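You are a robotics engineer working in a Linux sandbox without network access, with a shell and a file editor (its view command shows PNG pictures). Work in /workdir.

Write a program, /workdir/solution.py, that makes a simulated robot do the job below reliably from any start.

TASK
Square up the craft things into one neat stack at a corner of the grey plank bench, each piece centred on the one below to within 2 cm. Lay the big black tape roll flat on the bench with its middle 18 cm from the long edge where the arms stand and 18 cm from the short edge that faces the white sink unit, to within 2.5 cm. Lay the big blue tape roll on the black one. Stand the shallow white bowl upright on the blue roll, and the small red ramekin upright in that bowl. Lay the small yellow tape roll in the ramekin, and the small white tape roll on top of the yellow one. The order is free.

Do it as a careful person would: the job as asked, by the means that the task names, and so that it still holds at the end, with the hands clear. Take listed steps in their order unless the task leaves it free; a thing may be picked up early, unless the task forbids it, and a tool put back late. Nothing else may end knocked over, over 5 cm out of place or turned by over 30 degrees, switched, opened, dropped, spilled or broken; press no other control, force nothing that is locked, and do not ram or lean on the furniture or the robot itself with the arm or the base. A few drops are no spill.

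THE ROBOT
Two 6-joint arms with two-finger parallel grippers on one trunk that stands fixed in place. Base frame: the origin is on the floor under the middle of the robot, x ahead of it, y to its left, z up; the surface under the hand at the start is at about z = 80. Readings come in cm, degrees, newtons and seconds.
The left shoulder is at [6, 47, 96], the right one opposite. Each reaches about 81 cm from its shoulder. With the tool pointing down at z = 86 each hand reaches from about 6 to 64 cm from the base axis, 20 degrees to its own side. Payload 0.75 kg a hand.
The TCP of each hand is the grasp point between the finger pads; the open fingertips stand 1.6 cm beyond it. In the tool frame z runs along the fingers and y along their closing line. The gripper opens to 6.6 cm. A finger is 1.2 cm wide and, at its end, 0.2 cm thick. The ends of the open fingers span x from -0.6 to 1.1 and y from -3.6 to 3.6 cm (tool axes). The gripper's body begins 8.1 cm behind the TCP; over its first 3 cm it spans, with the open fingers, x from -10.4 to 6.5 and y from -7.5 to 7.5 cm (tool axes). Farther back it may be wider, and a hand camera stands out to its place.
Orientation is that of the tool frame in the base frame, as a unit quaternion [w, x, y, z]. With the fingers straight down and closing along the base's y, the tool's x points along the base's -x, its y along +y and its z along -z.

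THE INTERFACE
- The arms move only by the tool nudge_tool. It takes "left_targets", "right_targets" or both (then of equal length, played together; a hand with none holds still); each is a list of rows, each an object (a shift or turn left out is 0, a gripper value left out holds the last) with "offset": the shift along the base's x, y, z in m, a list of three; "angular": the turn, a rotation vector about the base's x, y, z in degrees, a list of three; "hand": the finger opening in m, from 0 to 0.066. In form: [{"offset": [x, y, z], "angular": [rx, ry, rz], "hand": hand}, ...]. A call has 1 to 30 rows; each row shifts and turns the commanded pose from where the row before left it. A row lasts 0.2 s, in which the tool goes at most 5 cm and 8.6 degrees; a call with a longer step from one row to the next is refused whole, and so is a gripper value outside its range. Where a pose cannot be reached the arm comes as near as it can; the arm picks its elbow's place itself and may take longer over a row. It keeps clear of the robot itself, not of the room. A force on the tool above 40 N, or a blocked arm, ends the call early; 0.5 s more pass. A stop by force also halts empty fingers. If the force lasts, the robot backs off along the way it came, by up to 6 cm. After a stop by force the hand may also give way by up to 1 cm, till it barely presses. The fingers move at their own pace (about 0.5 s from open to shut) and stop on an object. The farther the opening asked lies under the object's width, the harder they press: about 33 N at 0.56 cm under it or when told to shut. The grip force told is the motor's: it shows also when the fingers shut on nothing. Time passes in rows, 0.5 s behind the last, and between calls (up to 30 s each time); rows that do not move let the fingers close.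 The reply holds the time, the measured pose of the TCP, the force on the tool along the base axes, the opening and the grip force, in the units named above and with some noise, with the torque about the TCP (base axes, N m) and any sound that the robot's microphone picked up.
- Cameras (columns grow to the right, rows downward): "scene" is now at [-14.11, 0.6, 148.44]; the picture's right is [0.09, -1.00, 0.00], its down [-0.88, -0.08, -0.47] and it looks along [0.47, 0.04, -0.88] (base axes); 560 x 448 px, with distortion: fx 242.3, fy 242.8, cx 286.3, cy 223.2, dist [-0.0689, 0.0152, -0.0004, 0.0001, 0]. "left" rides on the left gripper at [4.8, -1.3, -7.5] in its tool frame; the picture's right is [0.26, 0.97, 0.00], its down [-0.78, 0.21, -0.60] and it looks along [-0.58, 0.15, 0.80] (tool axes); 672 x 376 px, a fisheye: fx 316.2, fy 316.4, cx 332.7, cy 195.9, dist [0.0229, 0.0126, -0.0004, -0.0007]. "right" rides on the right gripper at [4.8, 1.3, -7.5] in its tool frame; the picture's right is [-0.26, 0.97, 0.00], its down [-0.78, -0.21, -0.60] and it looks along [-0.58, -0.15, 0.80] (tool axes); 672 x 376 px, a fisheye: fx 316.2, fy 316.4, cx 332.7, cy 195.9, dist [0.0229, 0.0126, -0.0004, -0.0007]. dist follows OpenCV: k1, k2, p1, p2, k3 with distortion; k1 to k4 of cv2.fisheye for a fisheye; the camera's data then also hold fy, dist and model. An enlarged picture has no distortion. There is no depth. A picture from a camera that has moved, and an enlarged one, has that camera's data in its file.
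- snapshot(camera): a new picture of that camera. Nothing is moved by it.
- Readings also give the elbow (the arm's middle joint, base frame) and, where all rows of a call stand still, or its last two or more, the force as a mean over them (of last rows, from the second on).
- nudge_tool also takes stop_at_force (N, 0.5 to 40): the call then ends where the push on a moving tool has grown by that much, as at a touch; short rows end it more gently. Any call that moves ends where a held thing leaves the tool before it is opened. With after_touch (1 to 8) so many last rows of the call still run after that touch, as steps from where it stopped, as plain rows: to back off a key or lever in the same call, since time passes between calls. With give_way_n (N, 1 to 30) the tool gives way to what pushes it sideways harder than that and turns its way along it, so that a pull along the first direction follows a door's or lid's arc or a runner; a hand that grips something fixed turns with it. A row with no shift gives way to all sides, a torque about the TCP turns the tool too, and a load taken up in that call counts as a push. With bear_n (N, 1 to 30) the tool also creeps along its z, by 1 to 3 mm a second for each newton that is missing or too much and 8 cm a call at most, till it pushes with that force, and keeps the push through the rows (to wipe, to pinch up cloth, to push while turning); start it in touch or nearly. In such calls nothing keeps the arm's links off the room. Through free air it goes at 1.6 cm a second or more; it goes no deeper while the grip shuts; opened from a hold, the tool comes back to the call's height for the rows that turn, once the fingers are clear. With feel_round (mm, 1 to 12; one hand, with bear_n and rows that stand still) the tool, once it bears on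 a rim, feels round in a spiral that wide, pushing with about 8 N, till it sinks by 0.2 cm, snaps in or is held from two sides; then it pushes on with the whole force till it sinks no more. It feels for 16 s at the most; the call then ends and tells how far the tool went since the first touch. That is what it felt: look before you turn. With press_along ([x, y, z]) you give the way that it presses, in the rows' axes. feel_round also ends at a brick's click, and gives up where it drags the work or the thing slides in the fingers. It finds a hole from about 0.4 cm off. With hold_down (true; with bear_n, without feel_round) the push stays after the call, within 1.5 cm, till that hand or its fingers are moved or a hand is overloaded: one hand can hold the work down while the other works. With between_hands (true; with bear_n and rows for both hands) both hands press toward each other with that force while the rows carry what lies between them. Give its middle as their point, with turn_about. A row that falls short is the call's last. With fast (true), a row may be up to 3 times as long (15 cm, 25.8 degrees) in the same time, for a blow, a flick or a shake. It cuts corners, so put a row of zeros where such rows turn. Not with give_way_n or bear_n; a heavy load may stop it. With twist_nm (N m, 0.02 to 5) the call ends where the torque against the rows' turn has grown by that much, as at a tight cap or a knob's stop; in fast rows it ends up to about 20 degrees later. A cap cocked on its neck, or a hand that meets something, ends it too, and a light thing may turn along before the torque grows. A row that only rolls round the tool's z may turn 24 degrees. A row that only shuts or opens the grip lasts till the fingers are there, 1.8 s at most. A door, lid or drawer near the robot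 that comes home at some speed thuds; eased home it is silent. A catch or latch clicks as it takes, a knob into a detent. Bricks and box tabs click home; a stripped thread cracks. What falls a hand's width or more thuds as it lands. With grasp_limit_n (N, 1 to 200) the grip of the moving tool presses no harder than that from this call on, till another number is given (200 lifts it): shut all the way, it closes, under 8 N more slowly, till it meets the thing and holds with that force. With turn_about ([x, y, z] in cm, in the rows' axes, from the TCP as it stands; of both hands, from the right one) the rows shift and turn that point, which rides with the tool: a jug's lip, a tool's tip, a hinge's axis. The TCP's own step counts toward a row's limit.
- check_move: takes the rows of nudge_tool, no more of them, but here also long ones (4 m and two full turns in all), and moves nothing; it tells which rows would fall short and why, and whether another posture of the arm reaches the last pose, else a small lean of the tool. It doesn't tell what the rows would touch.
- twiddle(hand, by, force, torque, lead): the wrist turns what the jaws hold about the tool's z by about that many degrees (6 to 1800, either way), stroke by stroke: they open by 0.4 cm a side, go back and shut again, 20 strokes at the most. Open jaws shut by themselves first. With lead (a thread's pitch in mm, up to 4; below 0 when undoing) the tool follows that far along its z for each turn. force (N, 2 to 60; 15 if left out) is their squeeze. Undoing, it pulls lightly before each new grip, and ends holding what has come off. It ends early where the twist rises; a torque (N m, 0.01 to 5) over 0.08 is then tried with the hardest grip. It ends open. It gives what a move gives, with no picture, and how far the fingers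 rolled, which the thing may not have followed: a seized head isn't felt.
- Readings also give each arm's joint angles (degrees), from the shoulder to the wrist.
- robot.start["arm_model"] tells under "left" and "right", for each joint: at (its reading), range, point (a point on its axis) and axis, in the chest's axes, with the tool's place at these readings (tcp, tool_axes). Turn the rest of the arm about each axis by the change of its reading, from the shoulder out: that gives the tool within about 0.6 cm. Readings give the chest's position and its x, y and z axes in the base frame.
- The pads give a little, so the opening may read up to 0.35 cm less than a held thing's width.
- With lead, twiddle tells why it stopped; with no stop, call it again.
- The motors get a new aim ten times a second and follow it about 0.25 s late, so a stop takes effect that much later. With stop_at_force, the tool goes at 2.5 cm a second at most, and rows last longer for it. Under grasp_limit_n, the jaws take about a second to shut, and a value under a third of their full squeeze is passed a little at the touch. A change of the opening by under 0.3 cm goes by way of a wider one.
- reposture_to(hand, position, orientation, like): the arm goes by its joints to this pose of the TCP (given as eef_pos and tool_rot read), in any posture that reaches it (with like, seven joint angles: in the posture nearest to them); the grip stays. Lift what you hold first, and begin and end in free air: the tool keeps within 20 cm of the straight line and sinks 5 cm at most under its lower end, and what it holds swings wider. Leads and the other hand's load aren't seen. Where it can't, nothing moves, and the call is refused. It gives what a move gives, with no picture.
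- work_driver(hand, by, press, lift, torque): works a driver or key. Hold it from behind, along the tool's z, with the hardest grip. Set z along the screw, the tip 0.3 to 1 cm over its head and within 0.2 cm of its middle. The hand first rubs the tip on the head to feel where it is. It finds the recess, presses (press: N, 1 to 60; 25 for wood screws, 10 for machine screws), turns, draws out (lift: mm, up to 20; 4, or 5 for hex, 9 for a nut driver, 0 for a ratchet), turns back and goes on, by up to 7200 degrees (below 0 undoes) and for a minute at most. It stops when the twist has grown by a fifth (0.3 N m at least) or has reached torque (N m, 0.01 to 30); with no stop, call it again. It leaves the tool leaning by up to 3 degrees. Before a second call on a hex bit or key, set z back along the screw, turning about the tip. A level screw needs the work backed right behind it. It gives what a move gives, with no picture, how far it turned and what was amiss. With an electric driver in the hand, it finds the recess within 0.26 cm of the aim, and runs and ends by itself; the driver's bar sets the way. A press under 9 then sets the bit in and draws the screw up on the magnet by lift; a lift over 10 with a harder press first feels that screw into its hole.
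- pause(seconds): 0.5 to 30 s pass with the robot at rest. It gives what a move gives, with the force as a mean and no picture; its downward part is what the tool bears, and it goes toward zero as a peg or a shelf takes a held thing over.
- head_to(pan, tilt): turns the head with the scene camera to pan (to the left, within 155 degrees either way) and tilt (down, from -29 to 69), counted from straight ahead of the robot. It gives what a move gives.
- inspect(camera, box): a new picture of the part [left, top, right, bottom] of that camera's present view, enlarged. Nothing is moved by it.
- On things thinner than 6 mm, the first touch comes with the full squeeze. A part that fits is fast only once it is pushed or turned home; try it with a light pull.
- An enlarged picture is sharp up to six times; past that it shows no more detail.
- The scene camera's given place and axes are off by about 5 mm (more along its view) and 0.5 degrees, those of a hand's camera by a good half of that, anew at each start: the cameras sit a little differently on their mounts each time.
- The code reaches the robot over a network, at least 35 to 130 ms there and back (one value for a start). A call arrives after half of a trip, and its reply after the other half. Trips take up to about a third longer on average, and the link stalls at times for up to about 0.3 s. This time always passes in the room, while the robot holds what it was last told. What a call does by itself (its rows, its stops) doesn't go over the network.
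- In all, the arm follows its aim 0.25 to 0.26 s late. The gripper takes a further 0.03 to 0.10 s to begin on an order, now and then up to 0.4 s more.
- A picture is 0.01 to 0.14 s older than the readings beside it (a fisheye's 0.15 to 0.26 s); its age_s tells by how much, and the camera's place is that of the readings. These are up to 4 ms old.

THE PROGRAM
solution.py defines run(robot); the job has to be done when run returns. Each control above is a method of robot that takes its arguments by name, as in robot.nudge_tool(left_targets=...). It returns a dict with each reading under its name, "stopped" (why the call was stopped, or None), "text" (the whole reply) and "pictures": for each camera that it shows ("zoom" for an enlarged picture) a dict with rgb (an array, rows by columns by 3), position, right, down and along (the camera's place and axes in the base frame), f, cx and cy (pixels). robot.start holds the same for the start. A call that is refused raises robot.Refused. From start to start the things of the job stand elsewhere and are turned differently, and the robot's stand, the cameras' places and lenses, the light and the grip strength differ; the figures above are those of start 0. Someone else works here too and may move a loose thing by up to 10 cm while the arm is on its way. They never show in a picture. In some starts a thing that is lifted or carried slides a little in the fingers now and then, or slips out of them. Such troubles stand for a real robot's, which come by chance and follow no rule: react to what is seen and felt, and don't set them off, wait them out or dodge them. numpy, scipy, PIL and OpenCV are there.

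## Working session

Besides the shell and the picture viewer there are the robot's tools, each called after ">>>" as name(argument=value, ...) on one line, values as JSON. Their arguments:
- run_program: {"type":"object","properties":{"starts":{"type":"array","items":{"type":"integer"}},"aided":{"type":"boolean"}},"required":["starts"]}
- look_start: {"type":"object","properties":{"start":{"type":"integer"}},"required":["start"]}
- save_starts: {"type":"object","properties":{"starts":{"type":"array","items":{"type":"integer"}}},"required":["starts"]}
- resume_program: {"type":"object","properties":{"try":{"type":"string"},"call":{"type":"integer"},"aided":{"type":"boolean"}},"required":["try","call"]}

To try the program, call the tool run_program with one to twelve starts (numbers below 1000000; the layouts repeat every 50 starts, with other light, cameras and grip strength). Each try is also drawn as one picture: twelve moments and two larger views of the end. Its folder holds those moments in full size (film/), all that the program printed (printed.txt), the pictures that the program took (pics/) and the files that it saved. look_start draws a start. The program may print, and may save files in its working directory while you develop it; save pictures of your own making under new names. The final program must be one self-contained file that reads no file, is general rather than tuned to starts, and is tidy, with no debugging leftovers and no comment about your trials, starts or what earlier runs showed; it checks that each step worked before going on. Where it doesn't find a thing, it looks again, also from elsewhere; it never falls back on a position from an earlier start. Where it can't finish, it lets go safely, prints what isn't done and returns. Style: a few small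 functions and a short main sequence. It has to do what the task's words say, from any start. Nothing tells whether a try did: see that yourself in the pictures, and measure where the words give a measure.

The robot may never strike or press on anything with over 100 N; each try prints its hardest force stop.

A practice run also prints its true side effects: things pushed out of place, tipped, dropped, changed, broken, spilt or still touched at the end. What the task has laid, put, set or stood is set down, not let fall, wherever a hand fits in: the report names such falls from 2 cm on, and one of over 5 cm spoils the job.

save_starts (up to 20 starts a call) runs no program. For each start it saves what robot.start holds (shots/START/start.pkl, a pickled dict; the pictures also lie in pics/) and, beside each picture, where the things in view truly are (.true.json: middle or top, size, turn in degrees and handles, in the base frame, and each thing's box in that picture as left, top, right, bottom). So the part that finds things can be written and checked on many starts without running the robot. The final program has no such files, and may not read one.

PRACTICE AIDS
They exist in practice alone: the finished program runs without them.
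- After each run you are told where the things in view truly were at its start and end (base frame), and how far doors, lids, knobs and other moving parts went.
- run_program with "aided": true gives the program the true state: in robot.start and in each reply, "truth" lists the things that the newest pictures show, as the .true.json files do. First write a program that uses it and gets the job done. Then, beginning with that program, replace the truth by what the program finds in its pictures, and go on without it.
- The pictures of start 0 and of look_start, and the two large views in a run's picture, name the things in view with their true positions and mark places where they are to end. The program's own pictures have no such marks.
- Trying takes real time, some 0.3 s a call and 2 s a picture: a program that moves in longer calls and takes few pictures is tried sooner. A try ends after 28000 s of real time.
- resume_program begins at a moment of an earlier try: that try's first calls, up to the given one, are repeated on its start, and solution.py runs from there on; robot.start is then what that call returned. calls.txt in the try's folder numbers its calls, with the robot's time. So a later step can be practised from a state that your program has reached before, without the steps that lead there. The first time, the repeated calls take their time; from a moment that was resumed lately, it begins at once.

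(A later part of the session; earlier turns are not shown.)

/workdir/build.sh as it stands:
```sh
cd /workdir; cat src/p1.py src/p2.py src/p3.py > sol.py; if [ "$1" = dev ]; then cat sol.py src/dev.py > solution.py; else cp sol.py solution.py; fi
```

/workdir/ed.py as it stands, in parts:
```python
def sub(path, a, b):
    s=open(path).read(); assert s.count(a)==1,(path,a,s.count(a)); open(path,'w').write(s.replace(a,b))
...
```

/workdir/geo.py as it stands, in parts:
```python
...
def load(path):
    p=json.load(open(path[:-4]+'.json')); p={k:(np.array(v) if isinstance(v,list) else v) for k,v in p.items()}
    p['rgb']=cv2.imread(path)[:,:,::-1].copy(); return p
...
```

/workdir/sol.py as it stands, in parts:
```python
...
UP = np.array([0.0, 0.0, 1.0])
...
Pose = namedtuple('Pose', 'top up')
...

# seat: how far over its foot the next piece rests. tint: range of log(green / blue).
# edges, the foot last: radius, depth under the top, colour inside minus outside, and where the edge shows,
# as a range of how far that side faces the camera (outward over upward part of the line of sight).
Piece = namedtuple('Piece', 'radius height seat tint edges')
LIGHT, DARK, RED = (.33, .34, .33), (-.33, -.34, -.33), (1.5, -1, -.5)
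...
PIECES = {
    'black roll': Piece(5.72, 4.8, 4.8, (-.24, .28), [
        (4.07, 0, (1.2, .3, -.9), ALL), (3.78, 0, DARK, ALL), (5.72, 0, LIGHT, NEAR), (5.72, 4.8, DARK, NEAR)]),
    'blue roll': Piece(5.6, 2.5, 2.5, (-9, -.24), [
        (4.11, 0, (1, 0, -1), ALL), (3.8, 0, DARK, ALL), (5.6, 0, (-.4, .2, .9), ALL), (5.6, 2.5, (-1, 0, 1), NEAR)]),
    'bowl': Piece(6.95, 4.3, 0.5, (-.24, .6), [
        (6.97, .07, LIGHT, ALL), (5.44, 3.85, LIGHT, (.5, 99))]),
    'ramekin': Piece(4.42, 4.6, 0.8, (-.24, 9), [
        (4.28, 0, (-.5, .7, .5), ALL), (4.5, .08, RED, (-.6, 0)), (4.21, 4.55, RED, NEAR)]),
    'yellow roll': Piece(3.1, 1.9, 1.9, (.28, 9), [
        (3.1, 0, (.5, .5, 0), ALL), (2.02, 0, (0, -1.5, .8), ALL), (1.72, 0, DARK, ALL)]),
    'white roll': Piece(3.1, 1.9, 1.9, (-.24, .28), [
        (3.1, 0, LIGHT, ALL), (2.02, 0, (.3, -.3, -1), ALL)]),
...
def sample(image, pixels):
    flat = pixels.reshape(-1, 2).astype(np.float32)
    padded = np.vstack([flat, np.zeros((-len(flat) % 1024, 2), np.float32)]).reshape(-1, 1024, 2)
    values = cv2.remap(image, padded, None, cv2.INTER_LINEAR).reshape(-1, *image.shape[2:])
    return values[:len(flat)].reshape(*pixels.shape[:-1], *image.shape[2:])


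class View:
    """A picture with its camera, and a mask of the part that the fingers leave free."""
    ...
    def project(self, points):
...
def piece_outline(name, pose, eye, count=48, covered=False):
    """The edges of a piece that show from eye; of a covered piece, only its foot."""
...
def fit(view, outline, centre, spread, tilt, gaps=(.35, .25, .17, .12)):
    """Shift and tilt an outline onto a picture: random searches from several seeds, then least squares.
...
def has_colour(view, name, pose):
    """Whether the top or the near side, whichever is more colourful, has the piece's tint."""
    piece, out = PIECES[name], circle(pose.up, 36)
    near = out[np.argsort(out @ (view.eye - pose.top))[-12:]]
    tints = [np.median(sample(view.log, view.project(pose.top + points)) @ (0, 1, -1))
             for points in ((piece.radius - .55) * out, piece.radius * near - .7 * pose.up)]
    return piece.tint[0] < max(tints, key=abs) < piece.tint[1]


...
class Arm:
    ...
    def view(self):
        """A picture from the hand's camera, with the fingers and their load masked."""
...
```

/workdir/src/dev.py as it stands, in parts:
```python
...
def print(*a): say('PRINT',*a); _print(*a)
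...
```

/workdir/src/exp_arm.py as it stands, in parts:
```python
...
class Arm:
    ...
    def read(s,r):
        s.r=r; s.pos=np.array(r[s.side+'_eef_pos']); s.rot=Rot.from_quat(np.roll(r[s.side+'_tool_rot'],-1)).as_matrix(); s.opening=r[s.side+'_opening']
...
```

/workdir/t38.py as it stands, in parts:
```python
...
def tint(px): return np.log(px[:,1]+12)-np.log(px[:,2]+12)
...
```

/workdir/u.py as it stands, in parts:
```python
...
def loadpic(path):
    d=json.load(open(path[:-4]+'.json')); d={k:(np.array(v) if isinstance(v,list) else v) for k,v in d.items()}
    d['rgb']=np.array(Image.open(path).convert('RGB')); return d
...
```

```bash
cd /workdir && cp -r src src_v6 && python3 - <<'EOF'
from ed import *
def where(a): return [f for f in (p1,p2,p3) if a in open(f).read()][0]
def rep(a,b): sub(where(a),a,b)
rep("# seat: how far over its foot the next piece rests. tint: range of log(green / blue).\n","# seat: how far over its foot the next piece rests.\n")
rep("'radius height seat tint edges'","'radius height seat edges'")
rep("Piece(5.72, 4.8, 4.8, (-.24, .28), [","Piece(5.72, 4.8, 4.8, [")
rep("Piece(5.6, 2.5, 2.5, (-9, -.24), [","Piece(5.6, 2.5, 2.5, [")
rep("Piece(6.95, 4.3, 0.5, (-.24, .6), [","Piece(6.95, 4.3, 0.5, [")
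rep("Piece(4.42, 4.6, 0.8, (-.24, 9), [","Piece(4.42, 4.6, 0.8, [")
rep("Piece(3.1, 1.9, 1.9, (.28, 9), [","Piece(3.1, 1.9, 1.9, [")
rep("Piece(3.1, 1.9, 1.9, (-.24, .28), [","Piece(3.1, 1.9, 1.9, [")
rep('''    """Whether the top or the near side, whichever is more colourful, has the piece's tint."""
''','''    """Tell the rolls apart by log(green / blue) on the top, which glare may pale, and on the near side."""
''')
rep('''    tints = [np.median(sample(view.log, view.project(pose.top + points)) @ (0, 1, -1))
             for points in ((piece.radius - .55) * out, piece.radius * near - .7 * pose.up)]
    return piece.tint[0] < max(tints, key=abs) < piece.tint[1]
''','''    top, side = (np.median(sample(view.log, view.project(pose.top + points)) @ (0, 1, -1))
                 for points in ((piece.radius - .55) * out, piece.radius * near - .7 * pose.up))
    blue, yellow = min(top, side) < -.24, top > .15 or side > .5
    return {'blue roll': blue, 'yellow roll': yellow, 'white roll': not (blue or yellow)}.get(name, not blue)
''')
EOF
cat src/p1.py src/p2.py src/p3.py > sol.py; grep -n "tint" sol.py; cat > t41.py <<'EOF'
from u import *
R=pickle.load(open('tints2.pkl','rb'))
def new(n,top,side):
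    blue, yellow = min(top, side) < -.24, top > .15 or side > .5
    return {'blue roll': blue, 'yellow roll': yellow, 'white roll': not (blue or yellow)}.get(n, not blue)
print('changed verdicts',[r for r in R if new(r[1],r[4],r[5])!=r[6]],'of',len(R))
d='runs/035_start713028/pics/'
g=Pose(np.array([39.3,-15.5,90.4]),UP)
for f in ('241_zoom','268_zoom','284_zoom','299_zoom','247_left','252_right','257_left','262_right','272_left','277_right','303_left'):
    p=loadpic(d+f+'.png'); v=View(p,p['position']+(.4*UP if 'zoom' in f else 0))
    top,rot,m,s=fit(v,piece_outline('yellow roll',g,v.eye),g.top,(2,2,2),8); P=Pose(top,rot@UP)
    print(f,top,'match %.2f/%.2f'%(m,s),'yellow',has_colour(v,'yellow roll',P),'white',has_colour(v,'white roll',P))
EOF
python3 t41.py
```

```text
changed verdicts [] of 3597
241_zoom [ 38.95 -15.53  90.41] match 0.80/1.00 yellow True white False
268_zoom [ 38.96 -15.54  90.42] match 0.78/1.00 yellow True white False
284_zoom [ 38.96 -15.54  90.42] match 0.79/1.00 yellow True white False
299_zoom [ 38.96 -15.54  90.43] match 0.78/1.00 yellow True white False
247_left [ 39.04 -16.49  89.59] match 0.47/0.95 yellow True white False
252_right [ 39.12 -15.95  89.29] match 0.44/0.47 yellow False white True
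257_left [ 39.58 -16.2   90.27] match 0.57/1.00 yellow True white False
262_right [ 39.58 -16.18  89.18] match 0.60/1.00 yellow True white False
272_left [ 39.04 -16.21  90.05] match 0.57/1.00 yellow True white False
277_right [ 39.13 -15.92  89.29] match 0.46/0.48 yellow False white True
303_left [ 39.07 -16.18  89.96] match 0.57/0.91 yellow True white False
```

```bash
cd /workdir && bash build.sh && cp solution.py final_v3.py && diff final_v2.py solution.py | grep '^>' ; awk 'length>120' solution.py; python3 -c "import ast;ast.parse(open('solution.py').read())"
```

```text
> # seat: how far over its foot the next piece rests.
> Piece = namedtuple('Piece', 'radius height seat edges')
>     'black roll': Piece(5.72, 4.8, 4.8, [
>     'blue roll': Piece(5.6, 2.5, 2.5, [
>     'bowl': Piece(6.95, 4.3, 0.5, [
>     'ramekin': Piece(4.42, 4.6, 0.8, [
>     'yellow roll': Piece(3.1, 1.9, 1.9, [
>     'white roll': Piece(3.1, 1.9, 1.9, [
>     """Tell the rolls apart by log(green / blue) on the top, which glare may pale, and on the near side."""
>     top, side = (np.median(sample(view.log, view.project(pose.top + points)) @ (0, 1, -1))
>                  for points in ((piece.radius - .55) * out, piece.radius * near - .7 * pose.up))
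>     blue, yellow = min(top, side) < -.24, top > .15 or side > .5
>     return {'blue roll': blue, 'yellow roll': yellow, 'white roll': not (blue or yellow)}.get(name, not blue)
```

>>> run_program(starts=[713028])

```text
start 713028: the program ran to its end; ended at 334 s after 241 calls; force stops 0; side effects: none; picture: runs/036_start713028/film.png
truly, at the start (base frame, cm): duct tape middle [34.7, -6.6, 82.4], turned 117.0 degrees; bench top top [62.5, 47.0, 80.0], turned -90.0 degrees; masking tape middle [55.5, -27.2, 81.2], turned 176.0 degrees; shallow bowl middle [55.8, 6.7, 82.2], turned -91.0 degrees; ramekin middle [62.8, -10.7, 82.3], turned -90.0 degrees; dish top [55.8, 6.7, 80.5], turned -91.0 degrees; insulating tape middle [36.9, 9.9, 80.9], turned -165.0 degrees; insulating tape middle [38.1, -28.5, 80.9], turned -180.0 degrees
truly, at the end (base frame, cm): duct tape middle [38.7, -15.4, 82.4], turned 108.0 degrees; bench top top [62.5, 47.0, 80.0], turned -90.0 degrees; masking tape middle [38.7, -15.4, 86.0], turned -158.0 degrees; shallow bowl middle [38.9, -15.6, 89.5], turned -82.0 degrees; ramekin middle [38.9, -15.3, 90.1], turned -44.0 degrees; dish top [38.9, -15.6, 87.8], turned -82.0 degrees; insulating tape middle [38.7, -15.0, 89.5], turned -167.0 degrees; ramekin top [38.9, -15.3, 88.6], turned -44.0 degrees; insulating tape middle [39.0, -14.9, 91.4], turned 140.0 degrees
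truly, parts that move: air pump dial turns from 0 (shut) to 90 (open) degrees: 0 at the start, 0 to 0 on the way, 0 at the end
Trying again: the white roll is not where it was.
The stack is done.
```

```bash
cd /workdir && cmp solution.py final_v3.py && echo same && ls runs | tail -3
```

```text
same
035_start753417
035_start763542
036_start713028
```

>>> run_program(starts=[773601,783706,793811,803916,814021,824126,834231,844336,854443,864546,874649,884703])

```text
start 773601: the program ran to its end; ended at 319 s after 227 calls; force stops 0; side effects: none; picture: runs/037_start773601/film.png
truly, at the start (base frame, cm): duct tape middle [42.4, 6.1, 82.4], turned -179.0 degrees; bench top top [62.5, 62.0, 80.0], turned -90.0 degrees; masking tape middle [57.5, -11.1, 81.2], turned -41.0 degrees; shallow bowl middle [55.2, 22.2, 82.2], turned 80.0 degrees; ramekin middle [63.7, 4.5, 82.3], turned -46.0 degrees; dish top [55.2, 22.2, 80.5], turned 80.0 degrees; insulating tape middle [23.7, 20.8, 80.9], turned -113.0 degrees; insulating tape middle [38.1, -12.4, 80.9], turned 172.0 degrees
truly, at the end (base frame, cm): duct tape middle [38.7, -0.1, 82.4], turned -170.0 degrees; bench top top [62.5, 62.0, 80.0], turned -90.0 degrees; masking tape middle [38.4, -0.2, 86.0], turned 5.0 degrees; shallow bowl middle [38.5, -0.1, 89.5], turned 76.0 degrees; ramekin middle [38.3, -0.2, 90.1], turned -101.0 degrees; dish top [38.5, -0.1, 87.8], turned 76.0 degrees; insulating tape middle [38.4, -0.5, 89.5], turned -116.0 degrees; ramekin top [38.3, -0.2, 88.6], turned -101.0 degrees; insulating tape middle [38.4, 0.1, 91.4], turned 146.0 degrees
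truly, parts that move: air pump dial turns from 0 (shut) to 90 (open) degrees: 0 at the start, 0 to 0 on the way, 0 at the end
Trying again: the bowl is not where it was.
The stack is done.

start 783706: the program ran to its end; ended at 244 s after 188 calls; force stops 0; side effects: none; picture: runs/037_start783706/film.png
truly, at the start (base frame, cm): duct tape middle [29.1, -20.8, 82.4], turned -162.0 degrees; bench top top [62.5, 37.0, 80.0], turned -90.0 degrees; masking tape middle [61.3, -36.8, 81.2], turned 171.0 degrees; shallow bowl middle [49.4, 5.9, 82.2], turned -175.0 degrees; ramekin middle [69.5, -18.2, 82.3], turned -141.0 degrees; dish top [49.4, 5.9, 80.5], turned -175.0 degrees; insulating tape middle [28.5, 0.5, 80.9], turned -78.0 degrees; ramekin top [69.5, -18.2, 80.8], turned -141.0 degrees; insulating tape middle [30.1, -39.2, 80.9], turned 23.0 degrees; whole plastic bottle middle [55.7, 44.9, 83.1], turned 180.0 degrees; bottle cap middle [50.0, 64.0, 80.7], turned -90.0 degrees; bottomless bottle middle [62.5, 65.0, 88.0], turned -60.0 degrees; bottle base middle [50.5, 75.0, 81.2], turned -80.0 degrees; sponge middle [35.0, 80.0, 81.6]; bubble blower middle [80.0, 50.0, 88.2], turned -90.0 degrees
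truly, at the end (base frame, cm): duct tape middle [38.6, -25.0, 82.4], turned 179.0 degrees; bench top top [62.5, 37.0, 80.0], turned -90.0 degrees; masking tape middle [38.6, -24.8, 86.0], turned -168.0 degrees; shallow bowl middle [38.6, -24.9, 89.5], turned -131.0 degrees; ramekin middle [38.3, -24.7, 90.1], turned -98.0 degrees; dish top [38.6, -24.9, 87.8], turned -131.0 degrees; insulating tape middle [38.3, -24.7, 89.5], turned -108.0 degrees; ramekin top [38.3, -24.7, 88.6], turned -98.0 degrees; insulating tape middle [38.5, -24.5, 91.4], turned 54.0 degrees
The stack is done.

start 793811: the program ran to its end; ended at 305 s after 201 calls; force stops 0; side effects: none; picture: runs/037_start793811/film.png
truly, at the start (base frame, cm): duct tape middle [37.5, 8.7, 82.4], turned 166.0 degrees; bench top top [62.5, 57.0, 80.0], turned -90.0 degrees; masking tape middle [66.6, -14.0, 81.2], turned -86.0 degrees; shallow bowl middle [50.4, 25.9, 82.2], turned 79.0 degrees; ramekin middle [63.8, 9.6, 82.3], turned 48.0 degrees; dish top [50.4, 25.9, 80.5], turned 79.0 degrees; insulating tape middle [35.4, 26.7, 80.9], turned 5.0 degrees; ramekin top [63.8, 9.6, 80.8], turned 48.0 degrees; insulating tape middle [52.2, -18.3, 80.9], turned 4.0 degrees
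truly, at the end (base frame, cm): duct tape middle [38.4, -5.0, 82.4], turned 173.0 degrees; bench top top [62.5, 57.0, 80.0], turned -90.0 degrees; masking tape middle [38.1, -5.0, 86.0], turned -32.0 degrees; shallow bowl middle [38.2, -4.9, 89.5], turned 106.0 degrees; ramekin middle [37.5, -4.9, 90.1], turned -14.0 degrees; dish top [38.2, -4.9, 87.8], turned 106.0 degrees; insulating tape middle [37.5, -4.9, 89.5], turned -96.0 degrees; ramekin top [37.5, -4.9, 88.6], turned -14.0 degrees; insulating tape middle [37.3, -4.8, 91.4], turned 24.0 degrees
truly, parts that move: air pump dial turns from 0 (shut) to 90 (open) degrees: 0 at the start, 0 to 0 on the way, 0 at the end
The stack is done.

start 803916: the program ran to its end; ended at 280 s after 202 calls; force stops 0; side effects: none; picture: runs/037_start803916/film.png
truly, at the start (base frame, cm): duct tape middle [30.3, 2.7, 82.4], turned 78.0 degrees; bench top top [62.5, 52.0, 80.0], turned -90.0 degrees; masking tape middle [66.2, -23.0, 81.2], turned -161.0 degrees; shallow bowl middle [58.4, 22.1, 82.2], turned -164.0 degrees; ramekin middle [53.3, -2.4, 82.3], turned -31.0 degrees; dish top [58.4, 22.1, 80.5], turned -164.0 degrees; insulating tape middle [26.3, 19.9, 80.9], turned 120.0 degrees; ramekin top [53.3, -2.4, 80.8], turned -31.0 degrees; insulating tape middle [52.6, -18.8, 80.9], turned -83.0 degrees
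truly, at the end (base frame, cm): duct tape middle [38.7, -9.7, 82.4], turned 61.0 degrees; bench top top [62.5, 52.0, 80.0], turned -90.0 degrees; masking tape middle [39.0, -9.6, 86.0], turned -102.0 degrees; shallow bowl middle [39.3, -9.6, 89.5], turned -157.0 degrees; ramekin middle [38.7, -9.2, 90.1], turned -55.0 degrees; dish top [39.3, -9.6, 87.8], turned -157.0 degrees; insulating tape middle [38.6, -9.1, 89.5], turned 63.0 degrees; ramekin top [38.7, -9.2, 88.6], turned -55.0 degrees; insulating tape middle [38.5, -9.1, 91.4], turned -47.0 degrees
truly, parts that move: air pump dial turns from 0 (shut) to 90 (open) degrees: 0 at the start, 0 to 0 on the way, 0 at the end
The stack is done.

start 814021: the program ran to its end; ended at 288 s after 204 calls; force stops 0; side effects: none; picture: runs/037_start814021/film.png
truly, at the start (base frame, cm): duct tape middle [36.0, -1.0, 82.4], turned -90.0 degrees; bench top top [62.5, 47.0, 80.0], turned -90.0 degrees; masking tape middle [58.2, -26.9, 81.2], turned 87.0 degrees; shallow bowl middle [60.7, 9.9, 82.2], turned 117.0 degrees; ramekin middle [65.9, -11.8, 82.3], turned -23.0 degrees; dish top [60.7, 9.9, 80.5], turned 117.0 degrees; insulating tape middle [38.0, 14.1, 80.9], turned 168.0 degrees; insulating tape middle [30.0, -29.5, 80.9], turned -149.0 degrees
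truly, at the end (base frame, cm): duct tape middle [38.7, -14.8, 82.4], turned -90.0 degrees; bench top top [62.5, 47.0, 80.0], turned -90.0 degrees; masking tape middle [38.6, -14.8, 86.0], turned 119.0 degrees; shallow bowl middle [38.7, -15.1, 89.5], turned 117.0 degrees; ramekin middle [38.2, -15.2, 90.1], turned 31.0 degrees; dish top [38.7, -15.1, 87.8], turned 117.0 degrees; insulating tape middle [38.2, -14.9, 89.5], turned 110.0 degrees; ramekin top [38.2, -15.2, 88.6], turned 31.0 degrees; insulating tape middle [38.4, -15.0, 91.4], turned -108.0 degrees
truly, parts that move: air pump dial turns from 0 (shut) to 90 (open) degrees: 0 at the start, 0 to 0 on the way, 0 at the end
The stack is done.

start 824126: the program ran to its end; ended at 275 s after 207 calls; force stops 0; side effects: none; picture: runs/037_start824126/film.png
truly, at the start (base frame, cm): duct tape middle [25.6, 15.6, 82.4], turned -43.0 degrees; bench top top [62.5, 62.0, 80.0], turned -90.0 degrees; masking tape middle [53.5, -9.9, 81.2], turned -90.0 degrees; shallow bowl middle [52.9, 21.5, 82.2], turned -90.0 degrees; ramekin middle [67.3, 12.6, 82.3], turned 55.0 degrees; dish top [52.9, 21.5, 80.5], turned -90.0 degrees; insulating tape middle [32.8, 31.5, 80.9], turned 150.0 degrees; ramekin top [67.3, 12.6, 80.8], turned 55.0 degrees; insulating tape middle [35.3, -15.2, 80.9], turned -103.0 degrees
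truly, at the end (base frame, cm): duct tape middle [38.6, 0.2, 82.4], turned 5.0 degrees; bench top top [62.5, 62.0, 80.0], turned -90.0 degrees; masking tape middle [38.5, 0.4, 86.0], turned -56.0 degrees; shallow bowl middle [38.9, 0.1, 89.5], turned -86.0 degrees; ramekin middle [38.9, 0.0, 90.1], turned 4.0 degrees; dish top [38.9, 0.1, 87.8], turned -86.0 degrees; insulating tape middle [39.2, 0.0, 89.5], turned 125.0 degrees; ramekin top [38.9, 0.0, 88.6], turned 4.0 degrees; insulating tape middle [38.9, 0.3, 91.4], turned -81.0 degrees
truly, parts that move: air pump dial turns from 0 (shut) to 90 (open) degrees: 0 at the start, 0 to 0 on the way, 0 at the end
Trying again: the black roll is not where it was.
The stack is done.

start 834231: the program ran to its end; ended at 371 s after 254 calls; force stops 0; side effects: none; picture: runs/037_start834231/film.png
truly, at the start (base frame, cm): duct tape middle [31.6, 1.2, 82.4], turned -91.0 degrees; bench top top [62.5, 47.0, 80.0], turned -90.0 degrees; masking tape middle [59.3, -26.8, 81.2], turned -146.0 degrees; shallow bowl middle [64.4, 7.3, 82.2], turned -104.0 degrees; ramekin middle [66.0, -11.6, 82.3], turned -15.0 degrees; dish top [64.4, 7.3, 80.5], turned -104.0 degrees; insulating tape middle [49.9, 15.0, 80.9], turned -158.0 degrees; insulating tape middle [30.8, -28.7, 80.9], turned 59.0 degrees
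truly, at the end (base frame, cm): duct tape middle [38.5, -14.9, 82.4], turned -109.0 degrees; bench top top [62.5, 47.0, 80.0], turned -90.0 degrees; masking tape middle [38.5, -14.8, 86.0], turned -122.0 degrees; shallow bowl middle [38.9, -14.8, 89.5], turned -134.0 degrees; ramekin middle [38.3, -14.7, 90.1], turned 29.0 degrees; dish top [38.9, -14.8, 87.8], turned -134.0 degrees; insulating tape middle [38.1, -14.8, 89.5], turned 135.0 degrees; ramekin top [38.3, -14.7, 88.6], turned 29.0 degrees; insulating tape middle [38.3, -14.8, 91.4], turned 101.0 degrees
truly, parts that move: air pump dial turns from 0 (shut) to 90 (open) degrees: 0 at the start, 0 to 0 on the way, 0 at the end
Trying again: the black roll slipped out of the fingers.
Trying again: the ramekin slipped out of the fingers.
The stack is done.

start 844336: the program ran to its end; ended at 363 s after 253 calls; force stops 0; side effects: none; picture: runs/037_start844336/film.png
truly, at the start (base frame, cm): duct tape middle [25.1, 8.1, 82.4], turned -111.0 degrees; bench top top [62.5, 57.0, 80.0], turned -90.0 degrees; masking tape middle [57.9, -15.6, 81.2], turned -173.0 degrees; shallow bowl middle [52.7, 20.6, 82.2], turned -99.0 degrees; ramekin middle [55.6, -1.6, 82.3], turned -56.0 degrees; dish top [52.7, 20.6, 80.5], turned -99.0 degrees; insulating tape middle [33.3, 28.4, 80.9], turned -46.0 degrees; ramekin top [55.6, -1.6, 80.8], turned -56.0 degrees; insulating tape middle [36.0, -17.9, 80.9], turned 66.0 degrees
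truly, at the end (base frame, cm): duct tape middle [38.6, -4.7, 82.4], turned -111.0 degrees; bench top top [62.5, 57.0, 80.0], turned -90.0 degrees; masking tape middle [38.5, -4.6, 86.0], turned -124.0 degrees; shallow bowl middle [39.0, -4.7, 89.5], turned -76.0 degrees; ramekin middle [38.7, -4.4, 90.1], turned -18.0 degrees; dish top [39.0, -4.7, 87.8], turned -76.0 degrees; insulating tape middle [38.9, -4.1, 89.5], turned -163.0 degrees; ramekin top [38.7, -4.4, 88.6], turned -18.0 degrees; insulating tape middle [38.7, -4.2, 91.4], turned 137.0 degrees
truly, parts that move: air pump dial turns from 0 (shut) to 90 (open) degrees: 0 at the start, 0 to 0 on the way, 0 at the end
Trying again: the black roll is not where it was.
The stack is done.

start 854443: the program ran to its end; ended at 296 s after 218 calls; force stops 0; side effects: none; picture: runs/037_start854443/film.png
truly, at the start (base frame, cm): duct tape middle [36.9, -5.7, 82.4], turned -11.0 degrees; bench top top [62.5, 47.0, 80.0], turned -90.0 degrees; masking tape middle [60.9, -26.4, 81.2], turned -15.0 degrees; shallow bowl middle [54.7, 19.7, 82.2], turned -104.0 degrees; ramekin middle [63.9, -10.6, 82.3], turned 98.0 degrees; dish top [54.7, 19.7, 80.5], turned -104.0 degrees; insulating tape middle [37.7, 24.9, 80.9], turned -96.0 degrees; insulating tape middle [42.3, -28.5, 80.9], turned 54.0 degrees
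truly, at the end (base frame, cm): duct tape middle [38.7, -14.8, 82.4], turned -24.0 degrees; bench top top [62.5, 47.0, 80.0], turned -90.0 degrees; masking tape middle [38.6, -14.8, 86.0], turned 26.0 degrees; shallow bowl middle [39.1, -14.9, 89.5], turned -78.0 degrees; ramekin middle [38.9, -14.5, 90.1], turned 142.0 degrees; dish top [39.1, -14.9, 87.8], turned -78.0 degrees; insulating tape middle [38.8, -14.2, 89.5], turned -165.0 degrees; ramekin top [38.9, -14.5, 88.6], turned 142.0 degrees; insulating tape middle [39.0, -14.4, 91.4], turned 44.0 degrees
truly, parts that move: air pump dial turns from 0 (shut) to 90 (open) degrees: 0 at the start, 0 to 0 on the way, 0 at the end
The stack is done.

start 864546: the program ran to its end; ended at 294 s after 203 calls; force stops 0; side effects: none; picture: runs/037_start864546/film.png
truly, at the start (base frame, cm): duct tape middle [28.7, 4.7, 82.4], turned 79.0 degrees; bench top top [62.5, 52.0, 80.0], turned -90.0 degrees; masking tape middle [61.4, -22.8, 81.2], turned 71.0 degrees; shallow bowl middle [67.3, 8.5, 82.2], turned 166.0 degrees; ramekin middle [61.7, -7.3, 82.3], turned -118.0 degrees; dish top [67.3, 8.5, 80.5], turned 166.0 degrees; insulating tape middle [39.6, 30.3, 80.9], turned 121.0 degrees; insulating tape middle [39.3, -25.2, 80.9], turned -172.0 degrees
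truly, at the end (base frame, cm): duct tape middle [38.5, -9.9, 82.4], turned 78.0 degrees; bench top top [62.5, 52.0, 80.0], turned -90.0 degrees; masking tape middle [38.7, -9.6, 86.0], turned 133.0 degrees; shallow bowl middle [39.0, -10.0, 89.5], turned 106.0 degrees; ramekin middle [38.7, -9.5, 90.1], turned -68.0 degrees; dish top [39.0, -10.0, 87.8], turned 106.0 degrees; insulating tape middle [38.7, -9.5, 89.5], turned 36.0 degrees; ramekin top [38.7, -9.5, 88.6], turned -68.0 degrees; insulating tape middle [38.7, -9.4, 91.4], turned -172.0 degrees
The stack is done.

start 874649: the program ran to its end; ended at 371 s after 250 calls; force stops 0; side effects: none; picture: runs/037_start874649/film.png
truly, at the start (base frame, cm): duct tape middle [30.4, 0.2, 82.4], turned 150.0 degrees; bench top top [62.5, 57.0, 80.0], turned -90.0 degrees; masking tape middle [63.8, -16.2, 81.2], turned -3.0 degrees; shallow bowl middle [53.0, 11.8, 82.2], turned 0.0 degrees; ramekin middle [58.0, -0.6, 82.3], turned -88.0 degrees; dish top [53.0, 11.8, 80.5], turned 0.0 degrees; insulating tape middle [37.9, 14.1, 80.9], turned -54.0 degrees; ramekin top [58.0, -0.6, 80.8], turned -88.0 degrees; insulating tape middle [38.3, -18.3, 80.9], turned 114.0 degrees
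truly, at the end (base frame, cm): duct tape middle [38.7, -5.1, 82.4], turned 155.0 degrees; bench top top [62.5, 57.0, 80.0], turned -90.0 degrees; masking tape middle [38.5, -5.1, 86.0], turned 53.0 degrees; shallow bowl middle [38.5, -5.1, 89.5], turned -5.0 degrees; ramekin middle [38.0, -5.0, 90.1], turned -41.0 degrees; dish top [38.5, -5.1, 87.8], turned -5.0 degrees; insulating tape middle [38.0, -4.8, 89.5], turned -160.0 degrees; ramekin top [38.0, -5.0, 88.6], turned -41.0 degrees; insulating tape middle [38.0, -4.8, 91.4], turned -175.0 degrees
Trying again: the black roll is not where it was.
Trying again: the ramekin slipped out of the fingers.
The stack is done.

start 884703: the program ran to its end; ended at 299 s after 204 calls; force stops 0; side effects: none; picture: runs/037_start884703/film.png
truly, at the start (base frame, cm): duct tape middle [32.4, -2.3, 82.4], turned -9.0 degrees; bench top top [62.5, 47.0, 80.0], turned -90.0 degrees; masking tape middle [58.3, -23.3, 81.2], turned 161.0 degrees; shallow bowl middle [57.3, 9.1, 82.2], turned -16.0 degrees; ramekin middle [63.5, -7.9, 82.3], turned -76.0 degrees; dish top [57.3, 9.1, 80.5], turned -16.0 degrees; insulating tape middle [42.9, 15.6, 80.9], turned 112.0 degrees; insulating tape middle [28.3, -29.9, 80.9], turned -177.0 degrees
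truly, at the end (base frame, cm): duct tape middle [38.6, -15.0, 82.4], turned -29.0 degrees; bench top top [62.5, 47.0, 80.0], turned -90.0 degrees; masking tape middle [38.3, -14.8, 86.0], turned 179.0 degrees; shallow bowl middle [38.3, -15.0, 89.5], turned -11.0 degrees; ramekin middle [38.1, -14.6, 90.1], turned -34.0 degrees; dish top [38.3, -15.0, 87.8], turned -11.0 degrees; insulating tape middle [38.0, -14.1, 89.5], turned 38.0 degrees; ramekin top [38.1, -14.6, 88.6], turned -34.0 degrees; insulating tape middle [38.2, -14.1, 91.4], turned -138.0 degrees
truly, parts that move: air pump dial turns from 0 (shut) to 90 (open) degrees: 0 at the start, 0 to 0 on the way, 0 at the end
The stack is done.
```

```bash
cd /workdir && cmp solution.py final_v3.py && echo same && python3 - <<'EOF'
import glob,json
import numpy as np
from PIL import Image,ImageDraw
rows=[]
for r in ('037_start834231','037_start874649'):
    fs=sorted(glob.glob('runs/%s/pics/*_zoom.png'%r))
    print(r,len(fs))
    W,H=112,89; cols=16
    im=Image.new('RGB',(W*cols,H*((len(fs)+cols-1)//cols)+8),(255,255,255))
    for k,f in enumerate(fs):
        a=Image.open(f).convert('RGB').resize((W,H),Image.LANCZOS); ImageDraw.Draw(a).text((2,2),f.split('/')[-1][:3],fill=(255,255,0)); im.paste(a,(k%cols*W,k//cols*H))
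    rows.append(np.array(im))
Image.fromarray(np.vstack(rows)).save('slips037.png')
EOF
```

```text
same
037_start834231 58
037_start874649 60
```

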